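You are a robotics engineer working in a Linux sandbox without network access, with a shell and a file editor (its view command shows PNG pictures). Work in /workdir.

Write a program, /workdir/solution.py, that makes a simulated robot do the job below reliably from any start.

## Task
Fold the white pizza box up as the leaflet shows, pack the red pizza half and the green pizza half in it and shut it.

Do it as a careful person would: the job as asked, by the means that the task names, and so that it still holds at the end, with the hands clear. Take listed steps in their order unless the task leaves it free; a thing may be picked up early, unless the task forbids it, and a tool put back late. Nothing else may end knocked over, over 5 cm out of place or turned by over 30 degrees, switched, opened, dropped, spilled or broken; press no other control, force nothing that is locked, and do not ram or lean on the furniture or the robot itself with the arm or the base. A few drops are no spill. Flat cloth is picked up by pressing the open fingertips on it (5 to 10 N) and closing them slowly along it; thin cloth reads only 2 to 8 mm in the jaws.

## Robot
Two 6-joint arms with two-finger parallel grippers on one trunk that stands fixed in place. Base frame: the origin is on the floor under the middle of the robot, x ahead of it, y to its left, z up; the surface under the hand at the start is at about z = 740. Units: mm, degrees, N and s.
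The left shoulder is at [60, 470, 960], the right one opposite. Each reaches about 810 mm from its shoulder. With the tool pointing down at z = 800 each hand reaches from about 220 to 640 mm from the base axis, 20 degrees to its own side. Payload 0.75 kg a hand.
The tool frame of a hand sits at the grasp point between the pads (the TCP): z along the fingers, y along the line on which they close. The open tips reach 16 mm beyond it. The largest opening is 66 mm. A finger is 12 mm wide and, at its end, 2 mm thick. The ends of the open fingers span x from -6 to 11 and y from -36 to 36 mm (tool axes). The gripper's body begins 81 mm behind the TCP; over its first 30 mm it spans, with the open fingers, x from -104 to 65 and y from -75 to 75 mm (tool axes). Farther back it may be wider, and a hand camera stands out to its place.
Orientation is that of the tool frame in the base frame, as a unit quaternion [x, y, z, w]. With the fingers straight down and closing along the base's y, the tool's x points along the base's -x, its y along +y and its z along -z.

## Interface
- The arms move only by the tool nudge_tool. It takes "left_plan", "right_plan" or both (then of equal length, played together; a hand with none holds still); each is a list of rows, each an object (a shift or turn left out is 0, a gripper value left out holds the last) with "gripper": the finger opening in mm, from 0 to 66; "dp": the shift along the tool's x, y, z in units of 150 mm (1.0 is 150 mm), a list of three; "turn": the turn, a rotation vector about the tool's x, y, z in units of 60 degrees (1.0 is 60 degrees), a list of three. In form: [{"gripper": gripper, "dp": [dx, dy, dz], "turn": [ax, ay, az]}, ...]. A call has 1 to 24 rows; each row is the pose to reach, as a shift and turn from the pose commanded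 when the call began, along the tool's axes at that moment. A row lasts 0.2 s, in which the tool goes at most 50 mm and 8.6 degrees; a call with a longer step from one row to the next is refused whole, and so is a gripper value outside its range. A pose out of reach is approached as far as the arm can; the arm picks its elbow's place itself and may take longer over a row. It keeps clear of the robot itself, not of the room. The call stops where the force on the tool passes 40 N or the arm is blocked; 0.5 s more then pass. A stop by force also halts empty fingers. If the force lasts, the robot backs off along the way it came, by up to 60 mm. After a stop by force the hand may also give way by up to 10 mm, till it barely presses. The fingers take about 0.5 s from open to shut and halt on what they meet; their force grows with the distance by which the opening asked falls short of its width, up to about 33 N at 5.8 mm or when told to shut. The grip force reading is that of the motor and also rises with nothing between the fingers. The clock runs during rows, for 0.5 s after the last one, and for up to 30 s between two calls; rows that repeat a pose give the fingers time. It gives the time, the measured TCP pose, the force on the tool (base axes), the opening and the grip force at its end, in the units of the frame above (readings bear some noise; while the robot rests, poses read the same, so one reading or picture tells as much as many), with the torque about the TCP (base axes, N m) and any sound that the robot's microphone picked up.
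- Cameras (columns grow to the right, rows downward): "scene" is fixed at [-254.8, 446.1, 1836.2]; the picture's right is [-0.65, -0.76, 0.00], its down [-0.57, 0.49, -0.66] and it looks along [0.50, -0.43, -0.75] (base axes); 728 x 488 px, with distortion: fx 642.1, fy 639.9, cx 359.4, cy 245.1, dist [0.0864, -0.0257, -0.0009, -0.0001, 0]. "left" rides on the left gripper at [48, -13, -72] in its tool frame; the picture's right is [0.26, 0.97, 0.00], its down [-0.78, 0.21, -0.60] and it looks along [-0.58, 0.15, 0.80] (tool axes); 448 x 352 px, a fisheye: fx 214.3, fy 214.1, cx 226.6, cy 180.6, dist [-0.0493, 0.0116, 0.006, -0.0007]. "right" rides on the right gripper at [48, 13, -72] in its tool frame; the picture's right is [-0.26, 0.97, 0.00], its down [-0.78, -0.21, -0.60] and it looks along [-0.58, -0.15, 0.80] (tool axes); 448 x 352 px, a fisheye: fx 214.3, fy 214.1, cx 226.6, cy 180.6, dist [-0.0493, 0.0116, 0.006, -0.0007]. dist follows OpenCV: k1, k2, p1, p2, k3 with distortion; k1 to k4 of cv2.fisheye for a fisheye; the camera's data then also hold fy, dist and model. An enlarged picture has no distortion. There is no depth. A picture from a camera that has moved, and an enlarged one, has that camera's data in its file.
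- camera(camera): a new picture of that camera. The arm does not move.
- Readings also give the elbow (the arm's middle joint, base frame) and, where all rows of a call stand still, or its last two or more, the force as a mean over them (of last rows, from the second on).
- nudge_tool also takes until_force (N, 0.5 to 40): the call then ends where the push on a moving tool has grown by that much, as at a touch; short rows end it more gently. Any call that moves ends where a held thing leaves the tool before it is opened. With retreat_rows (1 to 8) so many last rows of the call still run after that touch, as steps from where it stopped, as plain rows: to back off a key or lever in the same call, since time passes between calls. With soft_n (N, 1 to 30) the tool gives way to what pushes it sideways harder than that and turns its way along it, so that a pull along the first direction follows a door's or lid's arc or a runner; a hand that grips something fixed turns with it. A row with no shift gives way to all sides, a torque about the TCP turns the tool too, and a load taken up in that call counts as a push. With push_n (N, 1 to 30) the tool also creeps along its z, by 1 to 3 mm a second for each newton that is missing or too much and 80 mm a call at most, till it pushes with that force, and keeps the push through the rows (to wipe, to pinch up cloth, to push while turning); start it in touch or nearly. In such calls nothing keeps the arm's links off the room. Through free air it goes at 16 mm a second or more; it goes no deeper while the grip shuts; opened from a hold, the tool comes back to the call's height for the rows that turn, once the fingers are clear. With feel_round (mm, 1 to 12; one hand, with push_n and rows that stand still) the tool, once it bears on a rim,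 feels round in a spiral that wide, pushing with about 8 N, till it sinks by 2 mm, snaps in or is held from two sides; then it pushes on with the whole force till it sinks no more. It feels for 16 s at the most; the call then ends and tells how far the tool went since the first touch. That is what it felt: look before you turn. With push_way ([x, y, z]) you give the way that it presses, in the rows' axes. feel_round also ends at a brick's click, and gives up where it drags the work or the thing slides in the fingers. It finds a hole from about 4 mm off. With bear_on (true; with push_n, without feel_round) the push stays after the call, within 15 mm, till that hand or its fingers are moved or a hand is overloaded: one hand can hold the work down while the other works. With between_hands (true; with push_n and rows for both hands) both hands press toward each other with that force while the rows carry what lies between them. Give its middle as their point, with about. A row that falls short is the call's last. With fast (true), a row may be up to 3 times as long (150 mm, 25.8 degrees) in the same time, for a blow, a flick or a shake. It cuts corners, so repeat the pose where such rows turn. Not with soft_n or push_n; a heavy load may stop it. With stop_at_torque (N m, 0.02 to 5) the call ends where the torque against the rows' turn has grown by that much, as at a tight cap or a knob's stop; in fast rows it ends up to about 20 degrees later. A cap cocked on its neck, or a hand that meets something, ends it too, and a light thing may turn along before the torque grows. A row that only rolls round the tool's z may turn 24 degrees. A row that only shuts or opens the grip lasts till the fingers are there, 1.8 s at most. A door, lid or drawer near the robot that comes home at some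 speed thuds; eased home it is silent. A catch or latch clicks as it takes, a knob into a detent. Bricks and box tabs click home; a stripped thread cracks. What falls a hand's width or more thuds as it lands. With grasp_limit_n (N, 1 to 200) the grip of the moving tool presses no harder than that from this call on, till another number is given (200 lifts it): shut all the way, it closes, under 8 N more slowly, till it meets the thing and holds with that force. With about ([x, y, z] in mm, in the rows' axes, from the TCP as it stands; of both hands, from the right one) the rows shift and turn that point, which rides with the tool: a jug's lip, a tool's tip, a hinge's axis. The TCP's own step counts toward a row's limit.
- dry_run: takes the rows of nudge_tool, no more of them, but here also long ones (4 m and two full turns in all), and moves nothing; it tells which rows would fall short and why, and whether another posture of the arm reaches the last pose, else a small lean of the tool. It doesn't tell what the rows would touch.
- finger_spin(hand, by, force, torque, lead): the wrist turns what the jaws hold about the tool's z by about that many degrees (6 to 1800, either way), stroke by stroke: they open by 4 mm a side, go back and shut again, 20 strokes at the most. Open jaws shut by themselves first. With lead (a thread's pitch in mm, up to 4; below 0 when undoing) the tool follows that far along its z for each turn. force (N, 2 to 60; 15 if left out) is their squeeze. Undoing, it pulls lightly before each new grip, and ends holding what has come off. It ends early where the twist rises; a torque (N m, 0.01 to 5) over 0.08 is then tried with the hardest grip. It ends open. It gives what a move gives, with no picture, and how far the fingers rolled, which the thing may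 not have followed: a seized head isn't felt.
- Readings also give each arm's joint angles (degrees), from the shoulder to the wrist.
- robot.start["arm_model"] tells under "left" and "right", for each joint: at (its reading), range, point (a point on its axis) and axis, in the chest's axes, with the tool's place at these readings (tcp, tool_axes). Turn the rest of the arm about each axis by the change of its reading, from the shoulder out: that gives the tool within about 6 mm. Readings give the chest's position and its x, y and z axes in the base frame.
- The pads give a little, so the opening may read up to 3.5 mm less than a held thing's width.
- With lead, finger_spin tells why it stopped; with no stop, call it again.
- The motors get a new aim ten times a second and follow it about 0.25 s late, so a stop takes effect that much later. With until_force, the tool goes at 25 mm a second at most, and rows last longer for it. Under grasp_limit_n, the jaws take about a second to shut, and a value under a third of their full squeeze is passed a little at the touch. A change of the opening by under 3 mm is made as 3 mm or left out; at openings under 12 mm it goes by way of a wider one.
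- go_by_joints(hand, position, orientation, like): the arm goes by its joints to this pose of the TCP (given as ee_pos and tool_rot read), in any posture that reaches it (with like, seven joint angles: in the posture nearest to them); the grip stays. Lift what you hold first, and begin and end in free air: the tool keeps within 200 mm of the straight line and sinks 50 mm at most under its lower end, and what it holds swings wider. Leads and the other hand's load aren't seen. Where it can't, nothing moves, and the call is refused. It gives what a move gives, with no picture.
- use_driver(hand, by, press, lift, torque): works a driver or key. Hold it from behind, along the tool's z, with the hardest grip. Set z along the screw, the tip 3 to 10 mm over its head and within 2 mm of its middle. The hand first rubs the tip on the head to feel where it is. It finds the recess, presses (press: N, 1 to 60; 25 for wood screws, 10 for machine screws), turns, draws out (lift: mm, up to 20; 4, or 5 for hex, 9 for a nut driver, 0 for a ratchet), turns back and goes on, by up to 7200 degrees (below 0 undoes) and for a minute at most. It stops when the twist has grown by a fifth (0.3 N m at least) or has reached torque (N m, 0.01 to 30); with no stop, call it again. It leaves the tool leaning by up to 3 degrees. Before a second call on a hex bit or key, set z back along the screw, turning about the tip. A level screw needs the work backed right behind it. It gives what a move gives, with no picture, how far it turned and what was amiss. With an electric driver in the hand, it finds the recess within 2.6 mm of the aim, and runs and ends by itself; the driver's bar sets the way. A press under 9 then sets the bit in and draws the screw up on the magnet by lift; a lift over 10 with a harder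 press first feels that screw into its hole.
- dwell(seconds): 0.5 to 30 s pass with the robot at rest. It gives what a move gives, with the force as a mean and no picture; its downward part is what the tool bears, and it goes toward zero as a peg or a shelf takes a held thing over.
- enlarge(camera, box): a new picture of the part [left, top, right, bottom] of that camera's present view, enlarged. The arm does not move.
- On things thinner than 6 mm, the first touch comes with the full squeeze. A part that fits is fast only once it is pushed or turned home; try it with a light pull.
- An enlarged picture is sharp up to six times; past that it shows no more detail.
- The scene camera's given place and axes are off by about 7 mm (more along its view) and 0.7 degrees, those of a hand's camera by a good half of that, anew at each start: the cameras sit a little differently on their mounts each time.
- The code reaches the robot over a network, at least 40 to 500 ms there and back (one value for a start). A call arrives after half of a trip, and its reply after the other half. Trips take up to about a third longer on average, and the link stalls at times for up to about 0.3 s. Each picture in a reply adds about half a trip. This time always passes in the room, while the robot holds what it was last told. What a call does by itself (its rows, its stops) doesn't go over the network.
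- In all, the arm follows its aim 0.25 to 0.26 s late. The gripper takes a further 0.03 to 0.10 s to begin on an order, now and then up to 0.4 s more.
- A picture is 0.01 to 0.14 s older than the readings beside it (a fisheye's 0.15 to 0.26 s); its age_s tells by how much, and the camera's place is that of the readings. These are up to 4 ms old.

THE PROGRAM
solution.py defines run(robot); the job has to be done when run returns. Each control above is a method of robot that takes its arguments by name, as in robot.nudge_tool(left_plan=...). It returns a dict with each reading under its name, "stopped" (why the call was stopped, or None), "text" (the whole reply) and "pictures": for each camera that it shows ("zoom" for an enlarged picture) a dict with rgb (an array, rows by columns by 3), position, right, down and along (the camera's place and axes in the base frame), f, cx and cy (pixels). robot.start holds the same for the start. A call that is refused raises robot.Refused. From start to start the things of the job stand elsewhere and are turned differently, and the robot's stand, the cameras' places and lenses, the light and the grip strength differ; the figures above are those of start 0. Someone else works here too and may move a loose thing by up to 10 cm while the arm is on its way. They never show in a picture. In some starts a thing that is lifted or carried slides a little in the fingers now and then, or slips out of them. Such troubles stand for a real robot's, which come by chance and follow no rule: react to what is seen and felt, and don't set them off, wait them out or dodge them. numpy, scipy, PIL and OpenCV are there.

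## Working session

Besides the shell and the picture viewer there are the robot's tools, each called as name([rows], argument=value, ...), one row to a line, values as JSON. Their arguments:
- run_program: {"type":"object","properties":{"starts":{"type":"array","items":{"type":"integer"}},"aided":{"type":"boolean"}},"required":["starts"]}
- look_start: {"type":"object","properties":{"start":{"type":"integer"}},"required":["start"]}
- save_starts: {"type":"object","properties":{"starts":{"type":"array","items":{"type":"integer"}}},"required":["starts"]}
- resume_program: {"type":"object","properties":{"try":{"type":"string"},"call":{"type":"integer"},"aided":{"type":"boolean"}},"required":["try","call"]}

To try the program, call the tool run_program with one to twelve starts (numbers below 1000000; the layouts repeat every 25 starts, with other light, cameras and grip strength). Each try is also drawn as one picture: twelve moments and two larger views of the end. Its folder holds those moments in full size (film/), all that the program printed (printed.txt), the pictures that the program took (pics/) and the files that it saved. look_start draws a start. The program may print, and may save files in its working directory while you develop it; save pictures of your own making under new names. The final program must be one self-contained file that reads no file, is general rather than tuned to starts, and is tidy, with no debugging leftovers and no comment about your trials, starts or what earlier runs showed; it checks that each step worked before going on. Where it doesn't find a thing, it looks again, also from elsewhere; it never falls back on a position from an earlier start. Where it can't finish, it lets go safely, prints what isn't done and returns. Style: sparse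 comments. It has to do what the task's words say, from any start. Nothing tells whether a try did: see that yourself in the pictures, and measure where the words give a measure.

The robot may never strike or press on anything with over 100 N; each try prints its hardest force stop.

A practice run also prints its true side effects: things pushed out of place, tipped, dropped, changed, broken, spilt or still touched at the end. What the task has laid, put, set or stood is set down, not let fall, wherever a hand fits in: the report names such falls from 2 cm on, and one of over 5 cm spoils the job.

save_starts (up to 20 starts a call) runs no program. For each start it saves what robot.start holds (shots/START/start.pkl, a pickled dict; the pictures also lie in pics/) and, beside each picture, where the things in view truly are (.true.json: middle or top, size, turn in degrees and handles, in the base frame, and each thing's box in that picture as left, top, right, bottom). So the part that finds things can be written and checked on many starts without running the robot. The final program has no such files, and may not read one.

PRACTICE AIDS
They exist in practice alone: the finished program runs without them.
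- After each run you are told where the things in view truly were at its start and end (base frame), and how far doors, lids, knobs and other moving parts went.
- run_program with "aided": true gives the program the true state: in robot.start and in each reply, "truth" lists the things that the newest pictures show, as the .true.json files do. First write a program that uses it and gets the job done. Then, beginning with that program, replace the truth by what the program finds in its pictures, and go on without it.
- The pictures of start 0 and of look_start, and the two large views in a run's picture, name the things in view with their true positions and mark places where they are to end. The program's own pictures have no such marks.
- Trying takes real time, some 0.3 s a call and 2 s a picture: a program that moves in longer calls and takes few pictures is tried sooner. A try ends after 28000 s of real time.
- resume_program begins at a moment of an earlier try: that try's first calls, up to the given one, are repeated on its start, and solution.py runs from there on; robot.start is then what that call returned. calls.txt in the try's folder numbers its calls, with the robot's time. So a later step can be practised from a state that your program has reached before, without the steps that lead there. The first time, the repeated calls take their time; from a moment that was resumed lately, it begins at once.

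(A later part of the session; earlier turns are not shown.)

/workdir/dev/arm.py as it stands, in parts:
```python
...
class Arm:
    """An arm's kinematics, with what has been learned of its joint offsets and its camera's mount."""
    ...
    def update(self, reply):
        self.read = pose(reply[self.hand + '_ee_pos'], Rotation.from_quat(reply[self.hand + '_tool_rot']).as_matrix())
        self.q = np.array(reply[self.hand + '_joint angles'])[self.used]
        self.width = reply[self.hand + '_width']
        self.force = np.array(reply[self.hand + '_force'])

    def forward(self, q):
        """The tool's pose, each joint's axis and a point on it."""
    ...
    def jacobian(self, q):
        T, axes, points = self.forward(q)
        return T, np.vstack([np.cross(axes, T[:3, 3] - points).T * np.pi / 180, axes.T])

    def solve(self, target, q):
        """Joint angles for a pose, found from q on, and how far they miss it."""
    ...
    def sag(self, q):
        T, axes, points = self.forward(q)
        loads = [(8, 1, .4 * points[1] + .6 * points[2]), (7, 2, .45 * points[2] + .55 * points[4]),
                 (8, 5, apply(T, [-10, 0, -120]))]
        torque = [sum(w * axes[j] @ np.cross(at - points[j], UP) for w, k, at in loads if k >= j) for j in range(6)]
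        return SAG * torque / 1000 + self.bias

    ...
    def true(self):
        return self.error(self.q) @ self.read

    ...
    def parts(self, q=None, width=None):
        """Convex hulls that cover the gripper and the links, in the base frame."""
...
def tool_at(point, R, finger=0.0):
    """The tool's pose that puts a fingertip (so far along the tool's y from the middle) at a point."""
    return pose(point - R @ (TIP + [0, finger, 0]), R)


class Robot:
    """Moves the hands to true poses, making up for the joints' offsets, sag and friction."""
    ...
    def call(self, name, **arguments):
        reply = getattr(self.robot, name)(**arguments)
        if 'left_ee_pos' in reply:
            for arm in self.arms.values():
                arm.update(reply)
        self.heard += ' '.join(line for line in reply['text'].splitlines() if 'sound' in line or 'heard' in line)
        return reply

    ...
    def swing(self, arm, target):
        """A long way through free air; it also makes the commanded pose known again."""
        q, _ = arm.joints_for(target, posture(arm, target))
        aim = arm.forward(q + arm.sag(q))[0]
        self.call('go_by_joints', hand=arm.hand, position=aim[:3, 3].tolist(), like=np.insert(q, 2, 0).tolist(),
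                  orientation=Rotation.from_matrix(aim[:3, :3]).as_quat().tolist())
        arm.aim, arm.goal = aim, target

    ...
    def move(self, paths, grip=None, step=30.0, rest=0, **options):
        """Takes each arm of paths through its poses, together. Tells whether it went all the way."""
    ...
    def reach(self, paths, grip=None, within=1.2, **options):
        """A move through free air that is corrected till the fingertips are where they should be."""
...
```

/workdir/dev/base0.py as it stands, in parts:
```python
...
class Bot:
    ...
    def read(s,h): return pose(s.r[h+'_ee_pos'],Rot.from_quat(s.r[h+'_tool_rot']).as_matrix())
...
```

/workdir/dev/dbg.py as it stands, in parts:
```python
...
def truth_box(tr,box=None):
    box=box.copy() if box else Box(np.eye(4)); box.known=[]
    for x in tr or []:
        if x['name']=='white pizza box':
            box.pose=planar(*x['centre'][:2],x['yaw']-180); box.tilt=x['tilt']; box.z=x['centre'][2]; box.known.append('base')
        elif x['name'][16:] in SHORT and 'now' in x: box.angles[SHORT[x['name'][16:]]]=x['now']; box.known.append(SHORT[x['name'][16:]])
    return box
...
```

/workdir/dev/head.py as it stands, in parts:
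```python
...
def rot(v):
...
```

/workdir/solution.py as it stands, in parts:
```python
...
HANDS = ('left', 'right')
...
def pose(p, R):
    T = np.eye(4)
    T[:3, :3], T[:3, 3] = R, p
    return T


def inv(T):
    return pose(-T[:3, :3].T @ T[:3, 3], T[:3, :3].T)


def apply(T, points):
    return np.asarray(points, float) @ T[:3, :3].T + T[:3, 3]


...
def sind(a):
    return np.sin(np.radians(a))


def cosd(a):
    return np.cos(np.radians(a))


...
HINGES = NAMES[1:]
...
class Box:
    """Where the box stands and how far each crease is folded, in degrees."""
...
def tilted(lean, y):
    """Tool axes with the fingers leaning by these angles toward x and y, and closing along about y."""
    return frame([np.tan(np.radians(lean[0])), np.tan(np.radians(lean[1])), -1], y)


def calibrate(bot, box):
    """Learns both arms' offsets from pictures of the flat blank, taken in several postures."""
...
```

View /workdir/start0/pics/000_scene.png

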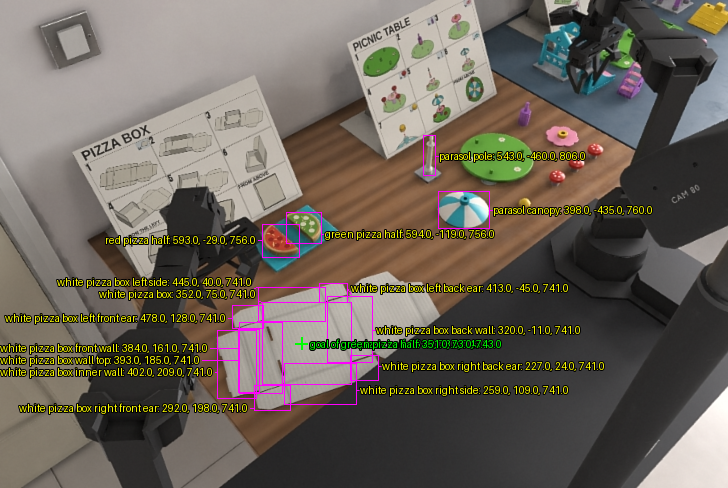

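View /workdir/tmp/a.png

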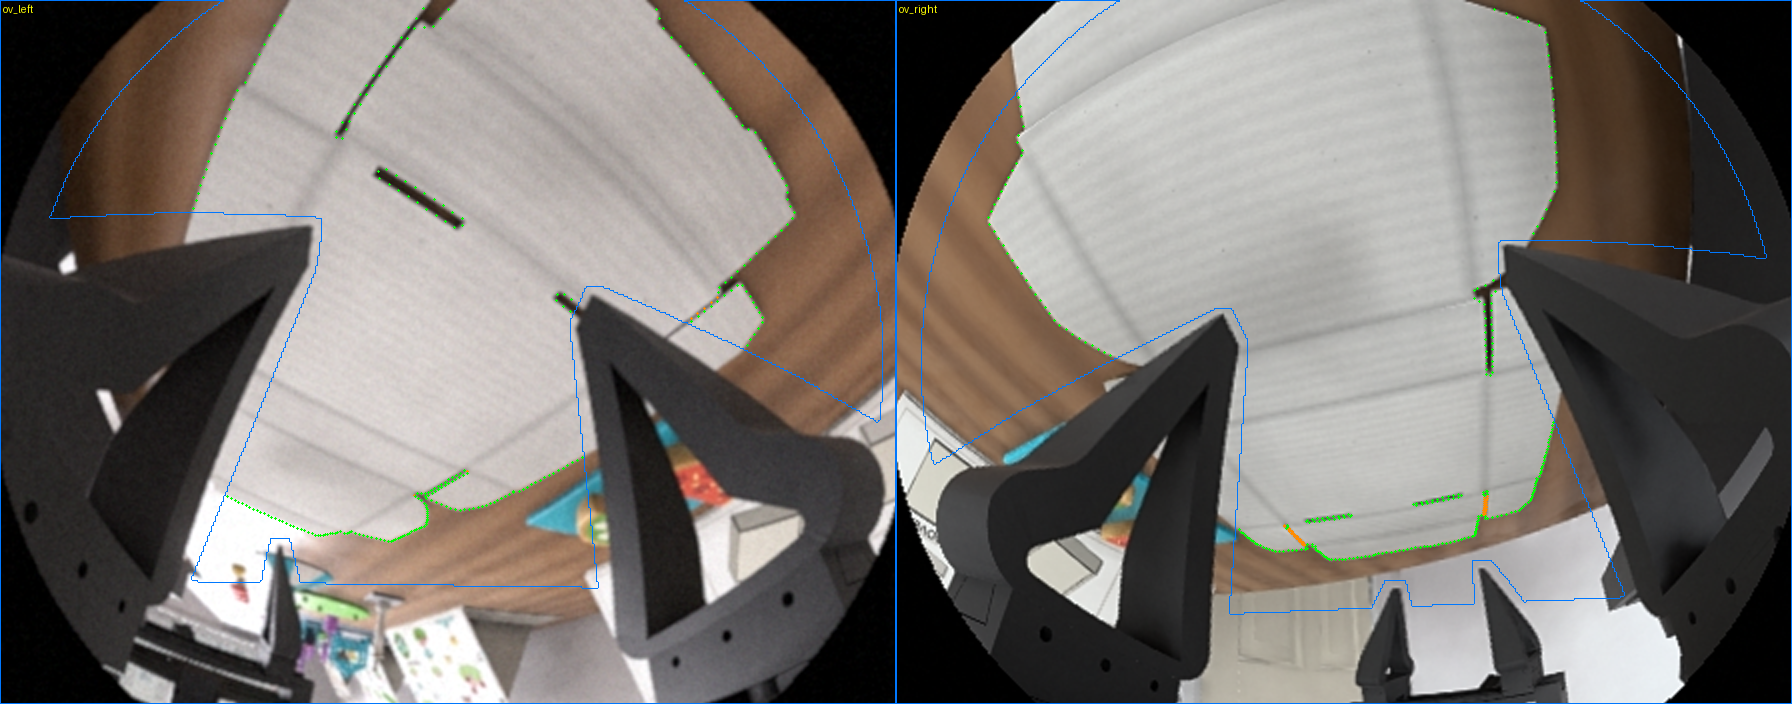

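```bash
cd /workdir && ls runs/008_start11 runs/008_start11/pics | head -60; cat runs/008_start11/calls.txt | head -30; python3 - <<'E'
import pickle,numpy as np
for s in range(25):
    d=pickle.load(open(f'shots/{s}/start.pkl','rb'))
    import json,glob
    t=json.load(open(glob.glob(f'shots/{s}/pics/*scene.true.json')[0])) if glob.glob(f'shots/{s}/pics/*scene.true.json') else None
    if s==0: print(type(t), t if not isinstance(t,list) else t[:20])
E
```

```text
runs/008_start11:
calls.txt
film
film.png
ov_left.png
ov_right.png
pics
printed.txt
solution.py

runs/008_start11/pics:
000_left.json
000_left.png
000_right.json
000_right.png
000_scene.json
000_scene.png
004_left.json
004_left.png
005_right.json
005_right.png
008_left.json
008_left.png
009_right.json
009_right.png
012_left.json
012_left.png
013_right.json
013_right.png
016_left.json
016_left.png
017_right.json
017_right.png
019_left.json
019_left.png
020_right.json
020_right.png
021_left.json
021_left.png
023_right.json
023_right.png
1 1.6 s go_by_joints
2 3.2 s go_by_joints
3 4.8 s nudge_tool
4 4.9 s camera
5 5.2 s camera
6 8.1 s nudge_tool
7 8.1 s camera
8 8.5 s camera
9 12.7 s nudge_tool
10 12.8 s camera
11 13.1 s camera
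12 18.1 s nudge_tool
13 18.2 s camera
14 18.5 s camera
15 21.5 s nudge_tool
16 21.6 s camera
17 21.9 s camera
18 23.8 s camera
19 24.0 s camera
20 25.9 s nudge_tool
21 27.0 s dwell
22 27.8 s nudge_tool
23 28.6 s nudge_tool
24 29.4 s nudge_tool
25 30.2 s nudge_tool
26 31.3 s dwell
27 32.2 s nudge_tool
28 33.3 s dwell
29 34.1 s nudge_tool
30 34.9 s nudge_tool
<class 'dict'> {'time_s': 0.0, 'things': [{'name': 'white pizza box', 'centre': [352.0, 75.0, 741.0], 'size': [153.0, 138.0, 3.0], 'yaw': 160.0, 'tilt': 0, 'foot_top_z': [740.0, 743.0], 'box': [262, 302, 351, 384]}, {'name': 'red pizza half', 'centre': [593.0, -29.0, 756.0], 'size': [50.0, 99.0, 16.0], 'yaw': 91.0, 'tilt': 0, 'foot_top_z': [748.0, 764.0], 'box': [262, 224, 299, 257]}, {'name': 'white pizza box inside', 'top': [351.0, 73.0, 743.0], 'size': [126.0, 101.0], 'yaw': 160.0}, {'name': 'green pizza half', 'centre': [594.0, -119.0, 756.0], 'size': [50.0, 99.0, 16.0], 'yaw': -89.0, 'tilt': 0, 'foot_top_z': [748.0, 764.0], 'box': [286, 212, 321, 243]}, {'name': 'white pizza box wall top', 'centre': [393.0, 185.0, 741.0], 'moves': 'turns', 'axis': [0.94, -0.35, 0.0], 'pivot': [392.0, 182.0, 741.0], 'now': -0.0, 'shut_open': [90.0, 0.0], 'box': [238, 329, 259, 392]}, {'name': 'white pizza box inner wall', 'centre': [402.0, 209.0, 741.0], 'handles': [[407.0, 222.0, 741.0]], 'moves': 'turns', 'axis': [0.94, -0.35, 0.0], 'pivot': [394.0, 188.0, 741.0], 'now': 0.0, 'shut_open': [90.0, 0.0], 'box': [217, 330, 256, 398]}, {'name': 'white pizza box front wall', 'centre': [384.0, 161.0, 741.0], 'moves': 'turns', 'axis': [0.94, -0.35, 0.0], 'pivot': [376.0, 139.0, 741.0], 'now': -0.0, 'shut_open': [90.0, 0.0], 'box': [239, 322, 282, 393]}, {'name': 'white pizza box right front ear', 'centre': [292.0, 198.0, 741.0], 'handles':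 [[304.0, 217.0, 741.0]], 'moves': 'turns', 'axis': [0.94, -0.35, 0.0], 'pivot': [281.0, 171.0, 741.0], 'now': -0.0, 'shut_open': [90.0, 0.0], 'box': [254, 385, 290, 410]}, {'name': 'white pizza box right side', 'centre': [259.0, 109.0, 741.0], 'moves': 'turns', 'axis': [0.35, 0.94, 0.0], 'pivot': [280.0, 101.0, 741.0], 'now': -0.0, 'shut_open': [90.0, 0.0], 'box': [284, 363, 356, 404]}, {'name': 'white pizza box left front ear', 'centre': [478.0, 128.0, 741.0], 'handles': [[477.0, 152.0, 741.0]], 'moves': 'turns', 'axis': [0.94, -0.35, 0.0], 'pivot': [468.0, 101.0, 741.0], 'now': -0.0, 'shut_open': [90.0, 0.0], 'box': [232, 305, 263, 328]}, {'name': 'white pizza box left side', 'centre': [445.0, 40.0, 741.0], 'moves': 'turns', 'axis': [-0.35, -0.94, 0.0], 'pivot': [424.0, 48.0, 741.0], 'now': -0.0, 'shut_open': [90.0, 0.0], 'box': [258, 287, 325, 321]}, {'name': 'white pizza box back wall', 'centre': [320.0, -11.0, 741.0], 'moves': 'turns', 'axis': [-0.94, 0.35, 0.0], 'pivot': [328.0, 10.0, 741.0], 'now': -0.0, 'shut_open': [90.0, 0.0], 'box': [327, 296, 372, 362]}, {'name': 'white pizza box right back ear', 'centre': [227.0, 24.0, 741.0], 'handles': [[225.0, 5.0, 741.0]], 'moves': 'turns', 'axis': [-0.94, 0.35, 0.0], 'pivot': [236.0, 48.0, 741.0], 'now': 0.0, 'shut_open': [90.0, 0.0], 'box': [350, 355, 378, 380]}, {'name': 'white pizza box left back ear', 'centre': [413.0, -45.0, 741.0], 'handles': [[398.0, -60.0, 741.0]], 'moves': 'turns', 'axis': [-0.94, 0.35, 0.0], 'pivot': [422.0, -22.0, 741.0], 'now': 0.0, 'shut_open': [90.0, 0.0], 'box': [319, 283, 347, 302]}, {'name': 'parasol canopy', 'centre': [398.0, -435.0, 760.0], 'size': [120.0, 120.0, 40.0], 'yaw': -90.0, 'tilt': 0, 'foot_top_z': [740.0, 780.0], 'box': [438, 191, 489, 228]}, {'name': 'parasol pole', 'centre':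 [543.0, -460.0, 806.0], 'size': [22.0, 22.0, 117.0], 'yaw': -90.0, 'tilt': 0, 'foot_top_z': [748.0, 865.0], 'box': [423, 135, 435, 175]}]}
```

```bash
cd /workdir && python3 - <<'E'
import json,glob
for s in range(25):
    t=json.load(open(glob.glob(f'shots/{s}/pics/*scene.true.json')[0]))['things']
    d={x['name']:x for x in t}
    b=d.get('white pizza box')
    f=lambda n:(d[n]['centre'][:2],d[n]['yaw']) if n in d else None
    print(s,(b['centre'][:2],(b['yaw']+360)%360-180) if b else None,f('red pizza half'),f('green pizza half'),f('parasol canopy'))
E
cat runs/008_start11/printed.txt | tail -20; python3 -c "
import pickle
d=pickle.load(open('shots/11/start.pkl','rb'));print(d.keys());print(d['text'])"
```

```text
0 ([352.0, 75.0], -20.0) ([593.0, -29.0], 91.0) ([594.0, -119.0], -89.0) ([398.0, -435.0], -90.0)
1 ([365.0, 109.0], 11.0) ([598.0, 112.0], 86.0) ([591.0, 22.0], -94.0) ([398.0, -435.0], -90.0)
2 ([411.0, 93.0], -7.0) ([598.0, -166.0], -89.0) ([597.0, -76.0], 91.0) ([398.0, -485.0], -90.0)
3 ([410.0, -54.0], 32.0) ([601.0, 150.0], 96.0) ([610.0, 60.0], -84.0) None
4 ([381.0, -68.0], -7.0) ([605.0, 40.0], 95.0) ([613.0, -50.0], -85.0) None
5 ([385.0, -11.0], 5.0) ([587.0, 28.0], 97.0) ([598.0, -61.0], -83.0) None
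6 ([389.0, -39.0], 17.0) ([612.0, -187.0], -83.0) ([601.0, -98.0], 97.0) None
7 ([391.0, 15.0], -5.0) ([580.0, -145.0], -87.0) ([576.0, -55.0], 93.0) ([398.0, -535.0], -90.0)
8 ([348.0, -19.0], 19.0) ([603.0, -25.0], 90.0) ([603.0, -115.0], -90.0) None
9 ([383.0, 38.0], -6.0) ([574.0, 71.0], 92.0) ([576.0, -19.0], -88.0) None
10 ([440.0, -41.0], 12.0) ([654.0, -171.0], -86.0) ([648.0, -81.0], 94.0) None
11 ([363.0, 42.0], -12.0) ([560.0, 48.0], 89.0) ([558.0, -42.0], -91.0) None
12 ([371.0, -109.0], -1.0) ([589.0, 130.0], 96.0) ([597.0, 40.0], -84.0) None
13 ([321.0, -16.0], -22.0) ([575.0, 176.0], 86.0) ([567.0, 86.0], -94.0) None
14 ([354.0, 6.0], -15.0) ([565.0, 114.0], 90.0) ([565.0, 24.0], -90.0) None
15 ([343.0, 12.0], -13.0) ([564.0, 89.0], 81.0) ([550.0, 0.0], -99.0) None
16 ([335.0, 128.0], 9.0) ([557.0, 82.0], 89.0) ([555.0, -8.0], -91.0) None
17 ([319.0, -1.0], 7.0) ([545.0, 131.0], 94.0) ([551.0, 41.0], -86.0) None
18 ([388.0, -102.0], 0.0) ([586.0, 114.0], 88.0) ([582.0, 24.0], -92.0) None
19 ([299.0, 118.0], 10.0) ([545.0, 37.0], 78.0) ([526.0, -51.0], -102.0) None
20 ([368.0, 154.0], -29.0) ([546.0, 43.0], 89.0) ([543.0, -47.0], -91.0) None
21 ([352.0, -20.0], 4.0) ([608.0, 154.0], 92.0) ([611.0, 64.0], -88.0) None
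22 ([336.0, 144.0], -24.0) ([543.0, 122.0], 100.0) ([558.0, 33.0], -80.0) None
23 ([346.0, -88.0], 7.0) ([593.0, 67.0], 88.0) ([590.0, -23.0], -92.0) None
24 ([384.0, 98.0], -9.0) ([582.0, 103.0], 91.0) ([584.0, 13.0], -89.0) None
6 [-1.  -1.4  1.7] [ 1.8  0.8 -0.6] -> [0.9 0.4 0.3] [1.  0.4 0.1] 3.5 [-0.  -0.1  0.1  0.2 -0.2 -0.1] [-0.  -0.3 -0.   0.2 -0.2 -0.2] [ 0.  -0.8 -0.4  0.   0.   0. ]
7 [-0.7  1.  -0.1] [1.1 0.5 0.6] -> [0.1 0.5 0.8] [-0.  -0.8  0.5] 2.7 [ 0.   0.  -0.1  0.1 -0.   0. ] [ 0.1 -0.2 -0.3 -0.1 -0.   0.1] [ 0.  -0.8 -0.3  0.   0.   0. ]
8 [ 0.6  1.  -1. ] [ 2.5 -1.9  2.1] -> [ 1.  -0.7  0.8] [-1.6 -1.2 -1.4] 4.3 [-0.  -0.1  0.2  0.2 -0.4  0. ] [ 0.3 -0.2  0.1  0.2 -0.5  0. ] [ 0.  -0.8 -0.4  0.   0.   0. ]
9 [-0.   0.7 -1.7] [-2.5  2.2 -1.9] -> [ 0.2 -0.4  0.3] [-0.3  0.5  0.6] 3.4 [-0.  -0.2 -0.1  0.1 -0.1  0.1] [-0.2 -0.2 -0.1  0.4 -0.1 -0.1] [ 0.  -0.8 -0.4  0.   0.   0. ]
10 [0.6 1.1 0.3] [3.5 0.  1.7] -> [-0.2  0.4 -0.4] [ 0.1 -0.7  0.1] 2.8 [ 0.  -0.1 -0.1  0.1 -0.1  0.1] [ 0.2 -0.1 -0.1  0.1 -0.1  0.1] [ 0.  -1.  -0.4  0.   0.   0. ]
11 [ 0.4 -0.9  0.6] [-1.7 -0.7 -1.4] -> [ 0.8 -0.1 -0.1] [-0.3  0.6  0.4] 2.0 [-0.  -0.1  0.   0.1 -0.1 -0. ] [ 0.2 -0.1 -0.1  0.1 -0.2  0.1] [ 0.  -1.  -0.4  0.   0.   0. ]
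12 [ 1.4 -0.6 -0.2] [-0.7 -0.5 -0.4] -> [ 0.8 -0.4  0.4] [-0.8  0.4 -0.2] 1.9 [-0.1 -0.2  0.2  0.3  0.  -0.2] [-0.   0.1 -0.4  0.2  0.1 -0.1] [ 0.  -0.7 -0.3  0.   0.   0. ]
13 [ 0.6 -0.1 -1.1] [1.5 1.1 1.3] -> [0.7 0.1 0.3] [ 0.  -0.3 -0.3] 4.5 [-0.2 -0.3  0.2  0.3  0.1 -0.3] [ 0.  -0.1 -0.2  0.2  0.1  0. ] [ 0.  -0.7 -0.3  0.   0.   0. ]
14 [-1.8  0.4  0.6] [1.3 0.7 0.6] -> [-0.6 -0.2 -0. ] [1.6 0.  0.3] 4.7 [-0.2 -0.1 -0.   0.2  0.1 -0.1] [-0.1 -0.2 -0.3  0.2  0.2 -0. ] [ 0.  -1.1 -0.4  0.   0.   0. ]
15 [-0.6  0.8  0.6] [0.3 0.8 1.7] -> [ 0.5  1.  -0.1] [0.7 0.8 0.2] 2.7 [-0.  -0.1 -0.1  0.1  0.   0. ] [-0.1 -0.2 -0.   0.3  0.1 -0.1] [ 0.  -1.1 -0.4  0.   0.   0. ]
8 [ 1.5 49.7 11.3] [-4.8  5.   3.7]
4 [ 1.4 49.9  7. ] [-4.5  5.1  4. ]
0 [ 2.8 48.6  5.1] [0.3 0.1 6. ]
-4 [ 3.9 47.6  5. ] [-0.4  2.  10.9]
-8 [ 4.  47.5  4.8] [-5.4  7.5 15.8]
8 [  -0.9 -129.4    8.7] [1.5 1.5 3.9]
4 [  -1.1 -130.7    5. ] [-3.3 -2.2  7.5]
0 [   0.6 -128.     4.8] [-7.3 -6.8 11. ]
-4 [   2.1 -125.4    4.9] [-3.6 -6.1 16.5]
-8 [   2.4 -124.8    4.9] [-6.1 -7.8 23.4]
dict_keys(['stopped', 'text', 'clock', 'left_ee_pos', 'left_tool_rot', 'left_force', 'left_torque', 'left_width', 'left_finger_force', 'left_joint angles', 'left_elbow', 'right_ee_pos', 'right_tool_rot', 'right_force', 'right_torque', 'right_width', 'right_finger_force', 'right_joint angles', 'right_elbow', 'chest position', 'chest axes', 'pictures', 'arm_model'])
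clock: 0.0
left_ee_pos: [318.0, 155.6, 1030.6]
left_tool_rot: [0.001, 1.0, 0.008, -0.007]
left_force: [0.6, -0.4, -0.2]
left_torque: [-0.01, -0.03, 0.01]
left_width: 66.1
left_finger_force: 0.2
left_joint angles: [50.6, 10.1, 0.0, 82.7, 0.0, 88.4, 50.4]
left_elbow: [131.0, 384.1, 1244.9]
right_ee_pos: [399.5, -115.2, 965.4]
right_tool_rot: [-0.004, 1.0, -0.01, -0.009]
right_force: [-0.8, 0.8, 0.4]
right_torque: [0.02, -0.04, -0.01]
right_width: 66.1
right_finger_force: 0.0
right_joint angles: [46.3, 29.0, 0.0, 66.4, 0.0, 86.1, 45.9]
right_elbow: [197.0, -326.9, 1193.1]
chest position: [0.0, 0.1, 960.1]
chest axes: [[1.0, 0.0004, 0.0], [-0.0004, 1.0, 0.0], [0.0, 0.0, 1.0]]
```

```bash
cd /workdir && cat > mk <<'E'
#!/usr/bin/env python3
"""mk [@run/ck_name] parts...: builds solution.py"""
import sys,base64,py_compile,glob,pickle
args=sys.argv[1:]; ck=[a[1:] for a in args if a[0]=='@']; parts=[a for a in args if a[0]!='@']
text=''.join(open(f'/workdir/dev/{n}.py').read() for n in ['head','model','arm','vision','cal']+parts)
if ck:
    run,name=ck[0].split('/')
    f=glob.glob(f'/workdir/runs/{run}*/ck_{name}.pkl')[0]; raw=open(f,'rb').read()
    text+=f"\nSTATE='{base64.b64encode(raw).decode()}'\n"
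    clock=pickle.loads(raw)['clock']; d=f.rsplit('/',1)[0]
    calls=[l.split() for l in open(d+'/calls.txt')]
    print(d.split('/')[-1],[c for c in calls if len(c)>3 and c[3]=='dwell' and abs(float(c[1])-clock)<.35])
open('/workdir/solution.py','w').write(text); py_compile.compile('/workdir/solution.py')
E
chmod +x mk
cat >> dev/dbg.py <<'E'
import base64
STATE=None
def checkpoint(name,bot,box,**k):
    r=bot.call('dwell',seconds=.5)
    pickle.dump(dict(clock=r['clock'],arms={h:a.__dict__ for h,a in bot.arms.items()},box=(box.pose,box.angles),**k),open(f'ck_{name}.pkl','wb'))
def restore(robot):
    s=pickle.loads(base64.b64decode(STATE)); bot=Robot.__new__(Robot); bot.robot=robot; bot.heard=''; bot.arms={}
    for h in HANDS:
        a=Arm.__new__(Arm); a.__dict__=s['arms'][h]; bot.arms[h]=a
    bot.left,bot.right=bot.arms.values()
    return bot,Box(*s['box']),s
def tell(bot,box,label='',look=None):
    r=bot.call('camera',camera=look) if look else bot.last
    t=truth_box(r.get('truth'),box)
    rel=inv(box.pose)@t.pose
    print(label,'| box',rel[:2,3],'%.0f'%np.degrees(np.arctan2(rel[1,0],rel[0,0])),'tilt',getattr(t,'tilt','?'),'z',getattr(t,'z','?'),' '.join(f'{n}={t.angles[n]:.0f}' for n in HINGES if n in t.known and abs(t.angles[n])>.5),
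          '|',*[f'{a.hand[0]} {apply(inv(box.pose),a.tip)} F{box.pose[:3,:3].T@a.force} w{a.width:.0f}' for a in bot.arms.values()])
    return t
E
python3 - <<'E'
import re
s=open('/workdir/dev/arm.py').read()
s=s.replace("""        reply = getattr(self.robot, name)(**arguments)
""","""        reply = self.last = getattr(self.robot, name)(**arguments)
""")
open('/workdir/dev/arm.py','w').write(s)
E
cat > dev/e6.py <<'E'
def axes(box,lean,y):
    return box.pose[:3,:3]@tilted(lean,y)
def corner_at(point,R,finger=0.0):
    """Tool pose with the lowest tip corner of that finger's inner face at the point."""
    c=np.array([[-1.4,finger,16.5],[8.2,finger,16.5]])@R.T
    low=c[np.argmin(c[:,2])] if abs(c[0,2]-c[1,2])>.5 else c.mean(0)
    return pose(point-low,R)
def run(robot):
    if STATE: bot,box,s=restore(robot); L,R=bot.left,bot.right
    else:
        bot=Robot(robot); L,R=bot.left,bot.right
        box=truth_box(robot.start['truth'])
        for a in (L,R): bot.swing(a,tool_at(apply(box.pose,[-20,a.side*170-50,200]),tilted((0,-15*a.side),[a.side,1,0])))
        calibrate(bot,box)
        checkpoint('cal',bot,box)
    P=lambda *p:apply(box.pose,p)
    RR=axes(box,(10,30),[-1,0,0])
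    RL=axes(box,(15,-20),[1,0,0])
    bot.reach({R:corner_at(P(20,-45,15),RR),L:corner_at(P(-129,30,12),RL,-33)},grip={R:0})
    tell(bot,box,'above','scene')
    bot.move({R:corner_at(P(20,-45,-6),RR),L:corner_at(P(-129,30,-2),RL,-33)}); tell(bot,box,'down')
    checkpoint('down',bot,box)
    bot.move({L:corner_at(P(-116,30,-1),RL,-33)},step=4); tell(bot,box,'in')
    for a in (10,20,35,50,70,90):
        bot.move({L:corner_at(P(-76.5-40*cosd(a),30,min(40*sind(a),31)),RL,-33)},step=4); tell(bot,box,f'arc {a}')
    tell(bot,box,'pic','scene'); tell(bot,box,'pic','left')
    for x in (-80,-70,-60,-55,-50):
        bot.move({L:corner_at(P(x,30,28),RL,-33)},step=4); tell(bot,box,f'over {x}')
        bot.move({L:corner_at(P(-105,30,28),RL,-33)},step=8); tell(bot,box,f'back')
    bot.call('dwell',seconds=10); tell(bot,box,'later')
    tell(bot,box,'pic','scene')
E
./mk dbg e6
```

```text
(no output)
```

run_program(starts=[9], aided=true)

```text
start 9: the program ran to its end; ended at 73 s after 45 calls; force stops 0; side effects: pizza box is still touched; picture: runs/009_start9/film.png
truly, at the start (base frame, mm): white pizza box middle [383.0, 38.0, 741.0], turned 174.0 degrees; red pizza half middle [574.0, 71.0, 756.0], turned 92.0 degrees; white pizza box inside top [383.0, 36.0, 743.0], turned 174.0 degrees; green pizza half middle [576.0, -19.0, 756.0], turned -88.0 degrees; white pizza box lid middle [364.0, -139.0, 741.0], turned to 0.0 degrees (shut 90.0, open 0.0); white pizza box lid flap middle [355.0, -221.0, 741.0], turned to 0.0 degrees (shut 90.0, open 0.0); white pizza box left lid wing middle [452.0, -152.0, 741.0], turned to 0.0 degrees (shut 90.0, open 0.0); white pizza box right front ear middle [295.0, 142.0, 741.0], turned to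 -0.0 degrees (shut 90.0, open 0.0); white pizza box right lid wing middle [275.0, -132.0, 741.0], turned to 0.0 degrees (shut 90.0, open 0.0); white pizza box back wall middle [373.0, -53.0, 741.0], turned to -0.0 degrees (shut 90.0, open 0.0); white pizza box front wall middle [393.0, 129.0, 741.0], turned to -0.0 degrees (shut 90.0, open 0.0); white pizza box wall top middle [396.0, 155.0, 741.0], turned to -0.0 degrees (shut 90.0, open 0.0); white pizza box right side middle [284.0, 49.0, 741.0], turned to -0.0 degrees (shut 90.0, open 0.0); white pizza box inner wall middle [399.0, 180.0, 741.0], turned to 0.0 degrees (shut 90.0, open 0.0); white pizza box left back ear middle [471.0, -63.0, 741.0], turned to 0.0 degrees (shut 90.0, open 0.0); white pizza box right back ear middle [275.0, -42.0, 741.0], turned to 0.0 degrees (shut 90.0, open 0.0)
truly, at the end (base frame, mm): white pizza box middle [387.0, 42.0, 741.0], turned 173.0 degrees; red pizza half middle [575.0, 71.0, 756.0], turned 91.0 degrees; white pizza box inside top [387.0, 40.0, 743.0], turned 173.0 degrees; green pizza half middle [576.0, -19.0, 756.0], turned -89.0 degrees; white pizza box back wall middle [377.0, -50.0, 741.0], turned to 0.0 degrees (shut 90.0, open 0.0); white pizza box right side middle [289.0, 53.0, 742.0], turned to 0.0 degrees (shut 90.0, open 0.0); white pizza box right front ear middle [300.0, 147.0, 742.0], turned to 0.0 degrees (shut 90.0, open 0.0); white pizza box left back ear middle [475.0, -60.0, 742.0], turned to 0.0 degrees (shut 90.0, open 0.0); white pizza box left side middle [486.0, 30.0, 742.0], turned to 0.0 degrees (shut 90.0, open 0.0); white pizza box front wall middle [398.0, 133.0, 742.0], turned to -0.0 degrees (shut 90.0, open 0.0); white pizza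 box right back ear middle [278.0, -37.0, 742.0], turned to 0.0 degrees (shut 90.0, open 0.0); white pizza box wall top middle [401.0, 159.0, 742.0], turned to -0.0 degrees (shut 90.0, open 0.0); white pizza box lid middle [367.0, -135.0, 741.0], turned to -0.0 degrees (shut 90.0, open 0.0); white pizza box inner wall middle [404.0, 184.0, 742.0], turned to -0.0 degrees (shut 90.0, open 0.0); white pizza box left lid wing middle [455.0, -148.0, 742.0], turned to 0.0 degrees (shut 90.0, open 0.0); white pizza box left front ear middle [496.0, 124.0, 742.0], turned to 0.1 degrees (shut 90.0, open 0.0)
truly, parts that move: white pizza box lid turns from 90 (shut) to 0 (open) degrees: 0 at the start, 0 to 0 on the way, -0 at the end; white pizza box lid flap turns from 90 (shut) to 0 (open) degrees: 0 at the start, 0 to 0 on the way, 0 at the end; white pizza box left lid wing turns from 90 (shut) to 0 (open) degrees: 0 at the start, 0 to 0 on the way, 0 at the end; white pizza box right front ear turns from 90 (shut) to 0 (open) degrees: -0 at the start, -0 to -0 on the way, 0 at the end; white pizza box right lid wing turns from 90 (shut) to 0 (open) degrees: 0 at the start, 0 to 0 on the way, 0 at the end; white pizza box back wall turns from 90 (shut) to 0 (open) degrees: -0 at the start, -0 to -0 on the way, 0 at the end; white pizza box front wall turns from 90 (shut) to 0 (open) degrees: -0 at the start, -0 to -0 on the way, -0 at the end; white pizza box wall top turns from 90 (shut) to 0 (open) degrees: -0 at the start, -0 to -0 on the way, -0 at the end
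7  7.4] -1 tilt 0 z 741.0  | l [-82.2  29.3  20.9] F[-0.7  0.  -3.9] w66 r [ 23.7 -36.4   5.5] F[-4.5 -6.7 10.3] w0
arc 35 | box [-2.7  7.4] -1 tilt 0 z 741.0  | l [-76.8  29.5  28.9] F[-0.  -0.6 -4.5] w66 r [ 23.7 -36.4   5.5] F[-5.3 -6.3 10.5] w0
arc 50 | box [-2.7  7.4] -1 tilt 0 z 741.0  | l [-70.   29.4  37.2] F[-2.  -0.1 -5.4] w66 r [ 23.7 -36.3   5.5] F[-4.7 -6.1  9.2] w0
arc 70 | box [-2.7  7.4] -1 tilt 0 z 741.0  | l [-57.4  29.1  38.6] F[-6.2  4.9  3.2] w66 r [ 23.7 -36.3   5.5] F[-5.2 -6.2  8.8] w0
arc 90 | box [-2.7  7.4] -1 tilt 0 z 741.0  | l [-44.   30.2  39. ] F[-6.9  4.8  2.4] w66 r [ 23.7 -36.3   5.5] F[-4.9 -6.   9.5] w0
pic | box [-2.7  7.4] -1 tilt 0 z 741.0  | l [-44.   30.2  39. ] F[-6.9  4.8  2.4] w66 r [ 23.7 -36.3   5.5] F[-4.9 -6.   9.5] w0
pic | box [-2.7  7.4] -1 tilt 0 z 741.0  | l [-44.   30.2  39. ] F[-6.9  4.8  2.4] w66 r [ 23.7 -36.3   5.5] F[-4.9 -6.   9.5] w0
over -80 | box [-2.7  7.4] -1 tilt 0 z 741.0  | l [-47.3  27.4  35.3] F[ 0.4 -1.9  2.9] w66 r [ 23.7 -36.3   5.5] F[-5.1 -6.8  9.8] w0
back | box [-2.7  7.4] -1 tilt 0 z 741.0  | l [-73.1  29.1  34.8] F[ 5.  -5.3 -4.9] w66 r [ 23.7 -36.3   5.5] F[-4.9 -6.2  9.7] w0
over -70 | box [-2.7  7.4] -1 tilt 0 z 741.0  | l [-37.5  29.2  35.6] F[-6.4  4.8  2.4] w66 r [ 23.8 -36.3   5.5] F[-5.9 -6.2  8.9] w0
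back | box [-2.7  7.4] -1 tilt 0 z 741.0  | l [-72.3  28.8  34.7] F[ 5.6 -5.3 -3.7] w66 r [ 23.8 -36.3   5.5] F[-4.4 -5.9  8.6] w0
over -60 | box [-2.7  7.4] -1 tilt 0 z 741.0  | l [-27.7  29.6  35.7] F[-6.1  3.9  2.3] w66 r [ 23.8 -36.3   5.5] F[-5.5 -5.8  9.1] w0
back | box [-2.7  7.4] -1 tilt 0 z 741.0  | l [-73.   28.4  35.7] F[ 5.8 -5.9 -4.3] w66 r [ 23.8 -36.3   5.5] F[-4.6 -6.  10.2] w0
over -55 | box [-2.7  7.4] -1 tilt 0 z 741.0  | l [-22.9  29.7  36. ] F[-6.6  5.4  2.6] w66 r [ 23.8 -36.3   5.5] F[-4.5 -6.8 10.1] w0
back | box [-2.7  7.4] -1 tilt 0 z 741.0  | l [-72.7  28.6  34.2] F[ 5.9 -5.2 -4.4] w66 r [ 23.9 -36.3   5.5] F[-5.4 -6.   8.7] w0
over -50 | box [-2.7  7.4] -1 tilt 0 z 741.0  | l [-17.1  30.4  35.6] F[-6.6  4.   2.2] w66 r [ 23.9 -36.2   5.5] F[-4.6 -6.  10. ] w0
back | box [-2.7  7.4] -1 tilt 0 z 741.0  | l [-72.9  27.8  34.5] F[ 6.3 -5.9 -5.4] w66 r [ 23.9 -36.2   5.5] F[-4.6 -5.6  9.5] w0
later | box [-2.7  7.4] -1 tilt 0 z 741.0  | l [-73.3  28.5  35.1] F[ 6.2 -5.1 -4.4] w66 r [ 23.9 -36.2   5.5] F[-5.3 -6.3  9.4] w0
pic | box [-2.7  7.4] -1 tilt 0 z 741.0  | l [-73.3  28.5  35.1] F[ 6.2 -5.1 -4.4] w66 r [ 23.9 -36.2   5.5] F[-5.3 -6.3  9.4] w0
```

```bash
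cd /workdir && sed -n 11,18p runs/009_start9/printed.txt; ls runs/009_start9/film runs/009_start9/pics | tr '\n' ' '
```

```text
calibration 0.6370502272612403 [ 6.2 -3.  -0.3  0.4  0.1 -0.1  0.4 -2.8 -0.8 -0.2 -0.3 -0.  -4.8 -0.8 10.9  0.2 -0.3 -0.1  0.1  0.1  0.3 -1.7 -1.6 -1.2  0.1  0.3  0.6 -5.   3.   9.   0.  -0.2  0.1]
above | box [-6.2  3. ] 0 tilt 0 z 741.0  | l [-97.5  28.6  20.8] F[-3.8  5.6  2.1] w66 r [ 20.3 -40.6  16.5] F[-4.8 -6.9  1. ] w0
down | box [-4.5  5.2] 0 tilt 0 z 741.0  | l [-96.9  28.2   9.3] F[-3.8  6.6  8.7] w66 r [ 22.2 -37.5   5.4] F[-6.4 -7.9 12.2] w0
in | box [-3.6  6.3] 0 tilt 0 z 741.0  | l [-92.5  24.7   9.2] F[-9.9  6.2  7.3] w66 r [ 22.7 -36.6   5.2] F[-5.6 -8.7 11.1] w0
arc 10 | box [-2.7  7.4] -1 tilt 0 z 741.0  | l [-82.7  28.2  14.9] F[ 2.1 -2.3 -5.1] w66 r [ 23.7 -36.4   5.5] F[-4.7 -6.1  9.5] w0
arc 20 | box [-2.7  7.4] -1 tilt 0 z 741.0  | l [-82.2  29.3  20.9] F[-0.7  0.  -3.9] w66 r [ 23.7 -36.4   5.5] F[-4.5 -6.7 10.3] w0
arc 35 | box [-2.7  7.4] -1 tilt 0 z 741.0  | l [-76.8  29.5  28.9] F[-0.  -0.6 -4.5] w66 r [ 23.7 -36.4   5.5] F[-5.3 -6.3 10.5] w0
arc 50 | box [-2.7  7.4] -1 tilt 0 z 741.0  | l [-70.   29.4  37.2] F[-2.  -0.1 -5.4] w66 r [ 23.7 -36.3   5.5] F[-4.7 -6.1  9.2] w0
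runs/009_start9/film: 00_0s.png 01_5s.png 02_18s.png 03_25s.png 04_28s.png 05_39s.png 06_39s.png 07_51s.png 08_56s.png 09_62s.png 10_72s.png 11_73s.png  runs/009_start9/pics: 000_left.json 000_left.png 000_right.json 000_right.png 000_scene.json 000_scene.png 004_left.json 004_left.png 005_right.json 005_right.png 008_left.json 008_left.png 009_right.json 009_right.png 012_left.json 012_left.png 013_right.json 013_right.png 016_left.json 016_left.png 017_right.json 017_right.png 019_left.json 019_left.png 020_right.json 020_right.png 026_scene.json 026_scene.png 038_scene.json 038_scene.png 039_left.json 039_left.png 056_scene.json 056_scene.png 
```

View /workdir/runs/009_start9/film.png

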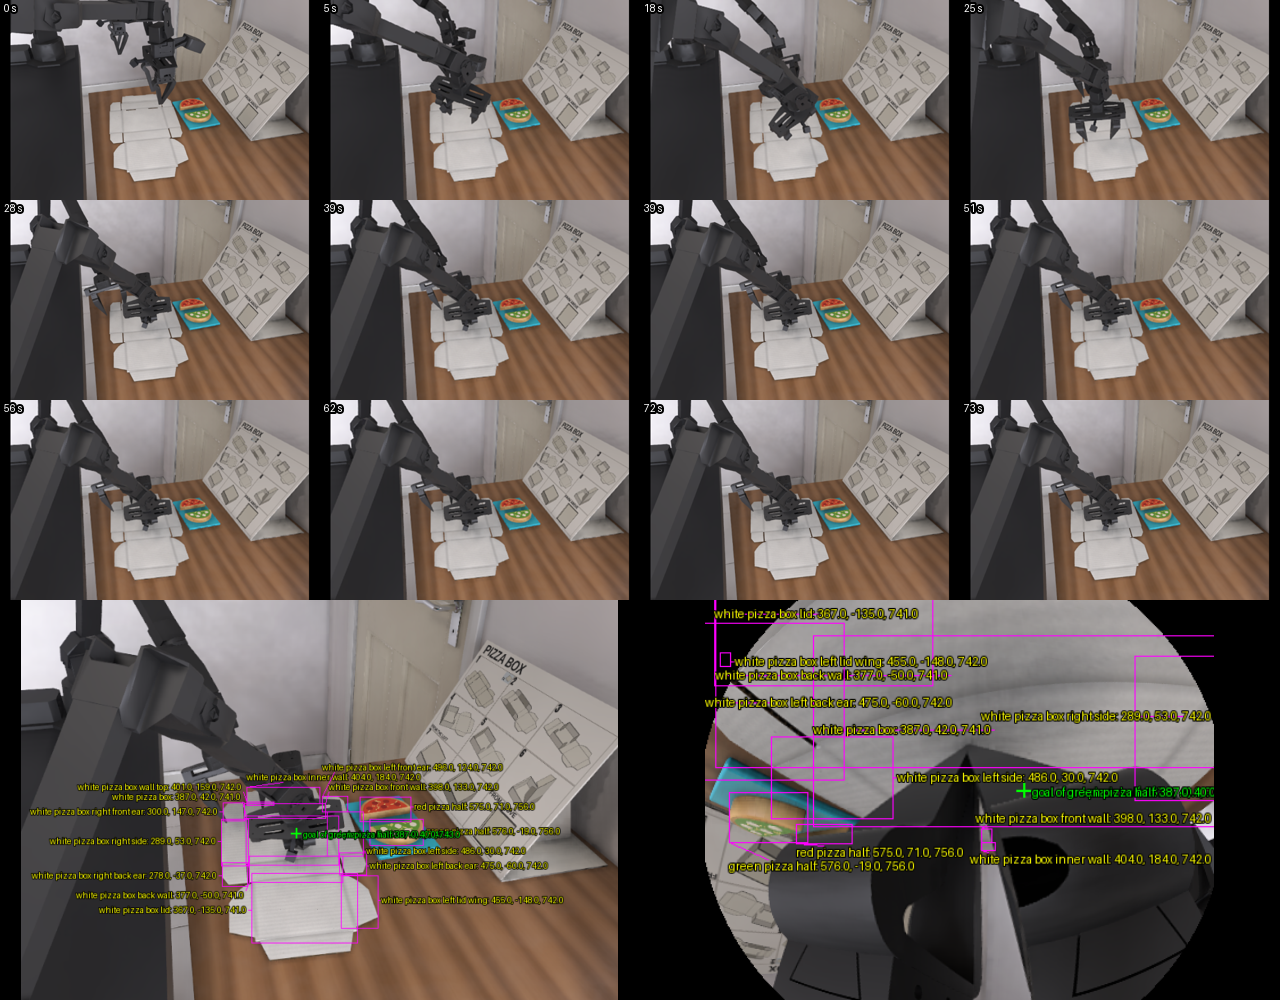

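```bash
cd /workdir && python3 - <<'E'
s=open('/workdir/dev/arm.py').read()
s=s.replace("""        self.force = np.array(reply[self.hand + '_force'])
""","""        self.force = np.array(reply[self.hand + '_force'])
        self.torque = np.array(reply[self.hand + '_torque'])
""")
open('/workdir/dev/arm.py','w').write(s)
E
cat > dev/lab.py <<'E'
def axes(box,lean,y):
    return box.pose[:3,:3]@tilted(lean,y)
def corner_at(point,R,finger=0.0):
    """Tool pose with the lowest tip corner of that finger's inner face at the point."""
    c=np.array([[-1.4,finger,16.5],[8.2,finger,16.5]])@R.T
    low=c[np.argmin(c[:,2])] if abs(c[0,2]-c[1,2])>.5 else c.mean(0)
    return pose(point-low,R)
def begin(robot):
    if STATE: return restore(robot)[:2]
    bot=Robot(robot)
    box=truth_box(robot.start['truth'])
    for a in bot.arms.values(): bot.swing(a,tool_at(apply(box.pose,[-20,a.side*170-50,200]),tilted((0,-15*a.side),[a.side,1,0])))
    calibrate(bot,box)
    checkpoint('cal',bot,box)
    return bot,box
E
cat > dev/e7.py <<'E'
def run(robot):
    bot,box=begin(robot); L,R=bot.left,bot.right
    P=lambda *p:apply(box.pose,p)
    rng=np.random.default_rng(0); log=[]
    def note(kind):
        bot.call('dwell',seconds=.6)
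        for a in (L,R):
            q=a.solve(a.read,a.q)[0]; T,J=a.jacobian(q)
            log.append(dict(hand=a.hand,kind=kind,q=q,qr=a.q,aim=a.solve(a.aim,q)[0],J=J,force=a.force,torque=a.torque,sag=a.sag(q)-a.bias,T=T))
    for i in range(14):
        Rs={a:axes(box,(rng.uniform(-10,25),-a.side*rng.uniform(15,35)),[a.side,rng.uniform(-1,1),0]) for a in (L,R)}
        xy={L:(rng.uniform(-170,-140),rng.uniform(60,140)),R:(rng.uniform(-100,60),rng.uniform(-300,-320))}
        bot.move({a:tool_at(P(*xy[a],rng.uniform(40,200)),Rs[a]) for a in (L,R)},grip={L:0,R:0},rest=1); note('free')
        bot.move({a:tool_at(P(*xy[a],30),Rs[a]) for a in (L,R)},rest=1); note('free')
        if i%2: continue
        for k in range(5):
            d=rng.uniform(-8,8,2)*(k>0)
            bot.move({a:tool_at(P(*(xy[a]+d),rng.uniform(-16,-4)),Rs[a]@rot(np.radians(rng.uniform(-1,1,3)))) for a in (L,R)},rest=1,step=10); note('press')
        bot.move({a:tool_at(P(*xy[a],40),Rs[a]) for a in (L,R)},rest=1); note('free')
    pickle.dump(log,open('log.pkl','wb'))
E
./mk @009/cal dbg lab e7
```

```text
009_start9 [['18', '25.0', 's', 'dwell']]
```

resume_program(try="009_start9", call=18, aided=true)

```text
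start 9: the program crashed; ended at 25 s after 0 calls; force stops 0; side effects: none; picture: runs/010_start9/film.png
truly, at the start (base frame, mm): white pizza box middle [383.0, 38.0, 741.0], turned 174.0 degrees; red pizza half middle [574.0, 71.0, 756.0], turned 92.0 degrees; white pizza box inside top [383.0, 36.0, 743.0], turned 174.0 degrees; green pizza half middle [576.0, -19.0, 756.0], turned -88.0 degrees; white pizza box lid middle [364.0, -139.0, 741.0], turned to 0.0 degrees (shut 90.0, open 0.0); white pizza box lid flap middle [355.0, -221.0, 741.0], turned to 0.0 degrees (shut 90.0, open 0.0); white pizza box left lid wing middle [452.0, -152.0, 741.0], turned to 0.0 degrees (shut 90.0, open 0.0); white pizza box right front ear middle [295.0, 142.0, 741.0], turned to -0.0 degrees (shut 90.0, open 0.0); white pizza box right lid wing middle [275.0, -132.0, 741.0], turned to 0.0 degrees (shut 90.0, open 0.0); white pizza box back wall middle [373.0, -53.0, 741.0], turned to -0.0 degrees (shut 90.0, open 0.0); white pizza box front wall middle [393.0, 129.0, 741.0], turned to -0.0 degrees (shut 90.0, open 0.0); white pizza box wall top middle [396.0, 155.0, 741.0], turned to -0.0 degrees (shut 90.0, open 0.0); white pizza box right side middle [284.0, 49.0, 741.0], turned to -0.0 degrees (shut 90.0, open 0.0); white pizza box inner wall middle [399.0, 180.0, 741.0], turned to 0.0 degrees (shut 90.0, open 0.0); white pizza box left back ear middle [471.0, -63.0, 741.0], turned to 0.0 degrees (shut 90.0, open 0.0); white pizza box right back ear middle [275.0, -42.0, 741.0], turned to 0.0 degrees (shut 90.0, open 0.0)
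truly, at the end (base frame, mm): white pizza box middle [383.0, 38.0, 741.0], turned 174.0 degrees; red pizza half middle [574.0, 71.0, 756.0], turned 92.0 degrees; white pizza box inside top [383.0, 36.0, 743.0], turned 174.0 degrees; green pizza half middle [576.0, -19.0, 756.0], turned -88.0 degrees; white pizza box lid middle [364.0, -139.0, 741.0], turned to 0.0 degrees (shut 90.0, open 0.0); white pizza box front wall middle [393.0, 129.0, 741.0], turned to -0.0 degrees (shut 90.0, open 0.0); white pizza box right lid wing middle [275.0, -132.0, 741.0], turned to 0.0 degrees (shut 90.0, open 0.0); white pizza box wall top middle [396.0, 155.0, 741.0], turned to -0.0 degrees (shut 90.0, open 0.0); white pizza box right front ear middle [295.0, 142.0, 741.0], turned to -0.0 degrees (shut 90.0, open 0.0); white pizza box inner wall middle [399.0, 180.0, 741.0], turned to 0.0 degrees (shut 90.0, open 0.0); white pizza box back wall middle [373.0, -53.0, 741.0], turned to -0.0 degrees (shut 90.0, open 0.0); white pizza box lid flap middle [355.0, -221.0, 741.0], turned to 0.0 degrees (shut 90.0, open 0.0); white pizza box right side middle [284.0, 49.0, 741.0], turned to -0.0 degrees (shut 90.0, open 0.0); white pizza box right back ear middle [275.0, -42.0, 741.0], turned to 0.0 degrees (shut 90.0, open 0.0); white pizza box left lid wing middle [452.0, -152.0, 741.0], turned to 0.0 degrees (shut 90.0, open 0.0); white pizza box left front ear middle [492.0, 121.0, 741.0], turned to -0.0 degrees (shut 90.0, open 0.0)
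truly, parts that move: white pizza box lid turns from 90 (shut) to 0 (open) degrees: 0 at the start, 0 to 0 on the way, 0 at the end; white pizza box lid flap turns from 90 (shut) to 0 (open) degrees: 0 at the start, 0 to 0 on the way, 0 at the end; white pizza box left lid wing turns from 90 (shut) to 0 (open) degrees: 0 at the start, 0 to 0 on the way, 0 at the end; white pizza box right front ear turns from 90 (shut) to 0 (open) degrees: -0 at the start, -0 to -0 on the way, -0 at the end; white pizza box right lid wing turns from 90 (shut) to 0 (open) degrees: 0 at the start, 0 to 0 on the way, 0 at the end; white pizza box back wall turns from 90 (shut) to 0 (open) degrees: -0 at the start, -0 to -0 on the way, -0 at the end; white pizza box front wall turns from 90 (shut) to 0 (open) degrees: -0 at the start, -0 to -0 on the way, -0 at the end; white pizza box wall top turns from 90 (shut) to 0 (open) degrees: -0 at the start, -0 to -0 on the way, -0 at the end
Traceback (most recent call last):
  File "solution.py", line 739, in run
    xy={L:(rng.uniform(-170,-140),rng.uniform(60,140)),R:(rng.uniform(-100,60),rng.uniform(-300,-320))}
                                                                               ~~~~~~~~~~~^^^^^^^^^^^
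  File "numpy/random/_generator.pyx", line 1098, in numpy.random._generator.Generator.uniform
  File "numpy/random/_common.pyx", line 635, in numpy.random._common.cont
  File "numpy/random/_common.pyx", line 433, in numpy.random._common.check_constraint
ValueError: high - low < 0
```

```bash
cd /workdir && sed -i 's/xy={L:(rng.uniform(-170,-140),rng.uniform(60,140)),R:(rng.uniform(-100,60),rng.uniform(-300,-320))}/xy={L:(rng.choice([-105,105]),rng.uniform(150,165)),R:(rng.uniform(-100,60),rng.uniform(-320,-300))}/' dev/e7.py && ./mk @009/cal dbg lab e7
```

```text
009_start9 [['18', '25.0', 's', 'dwell']]
```

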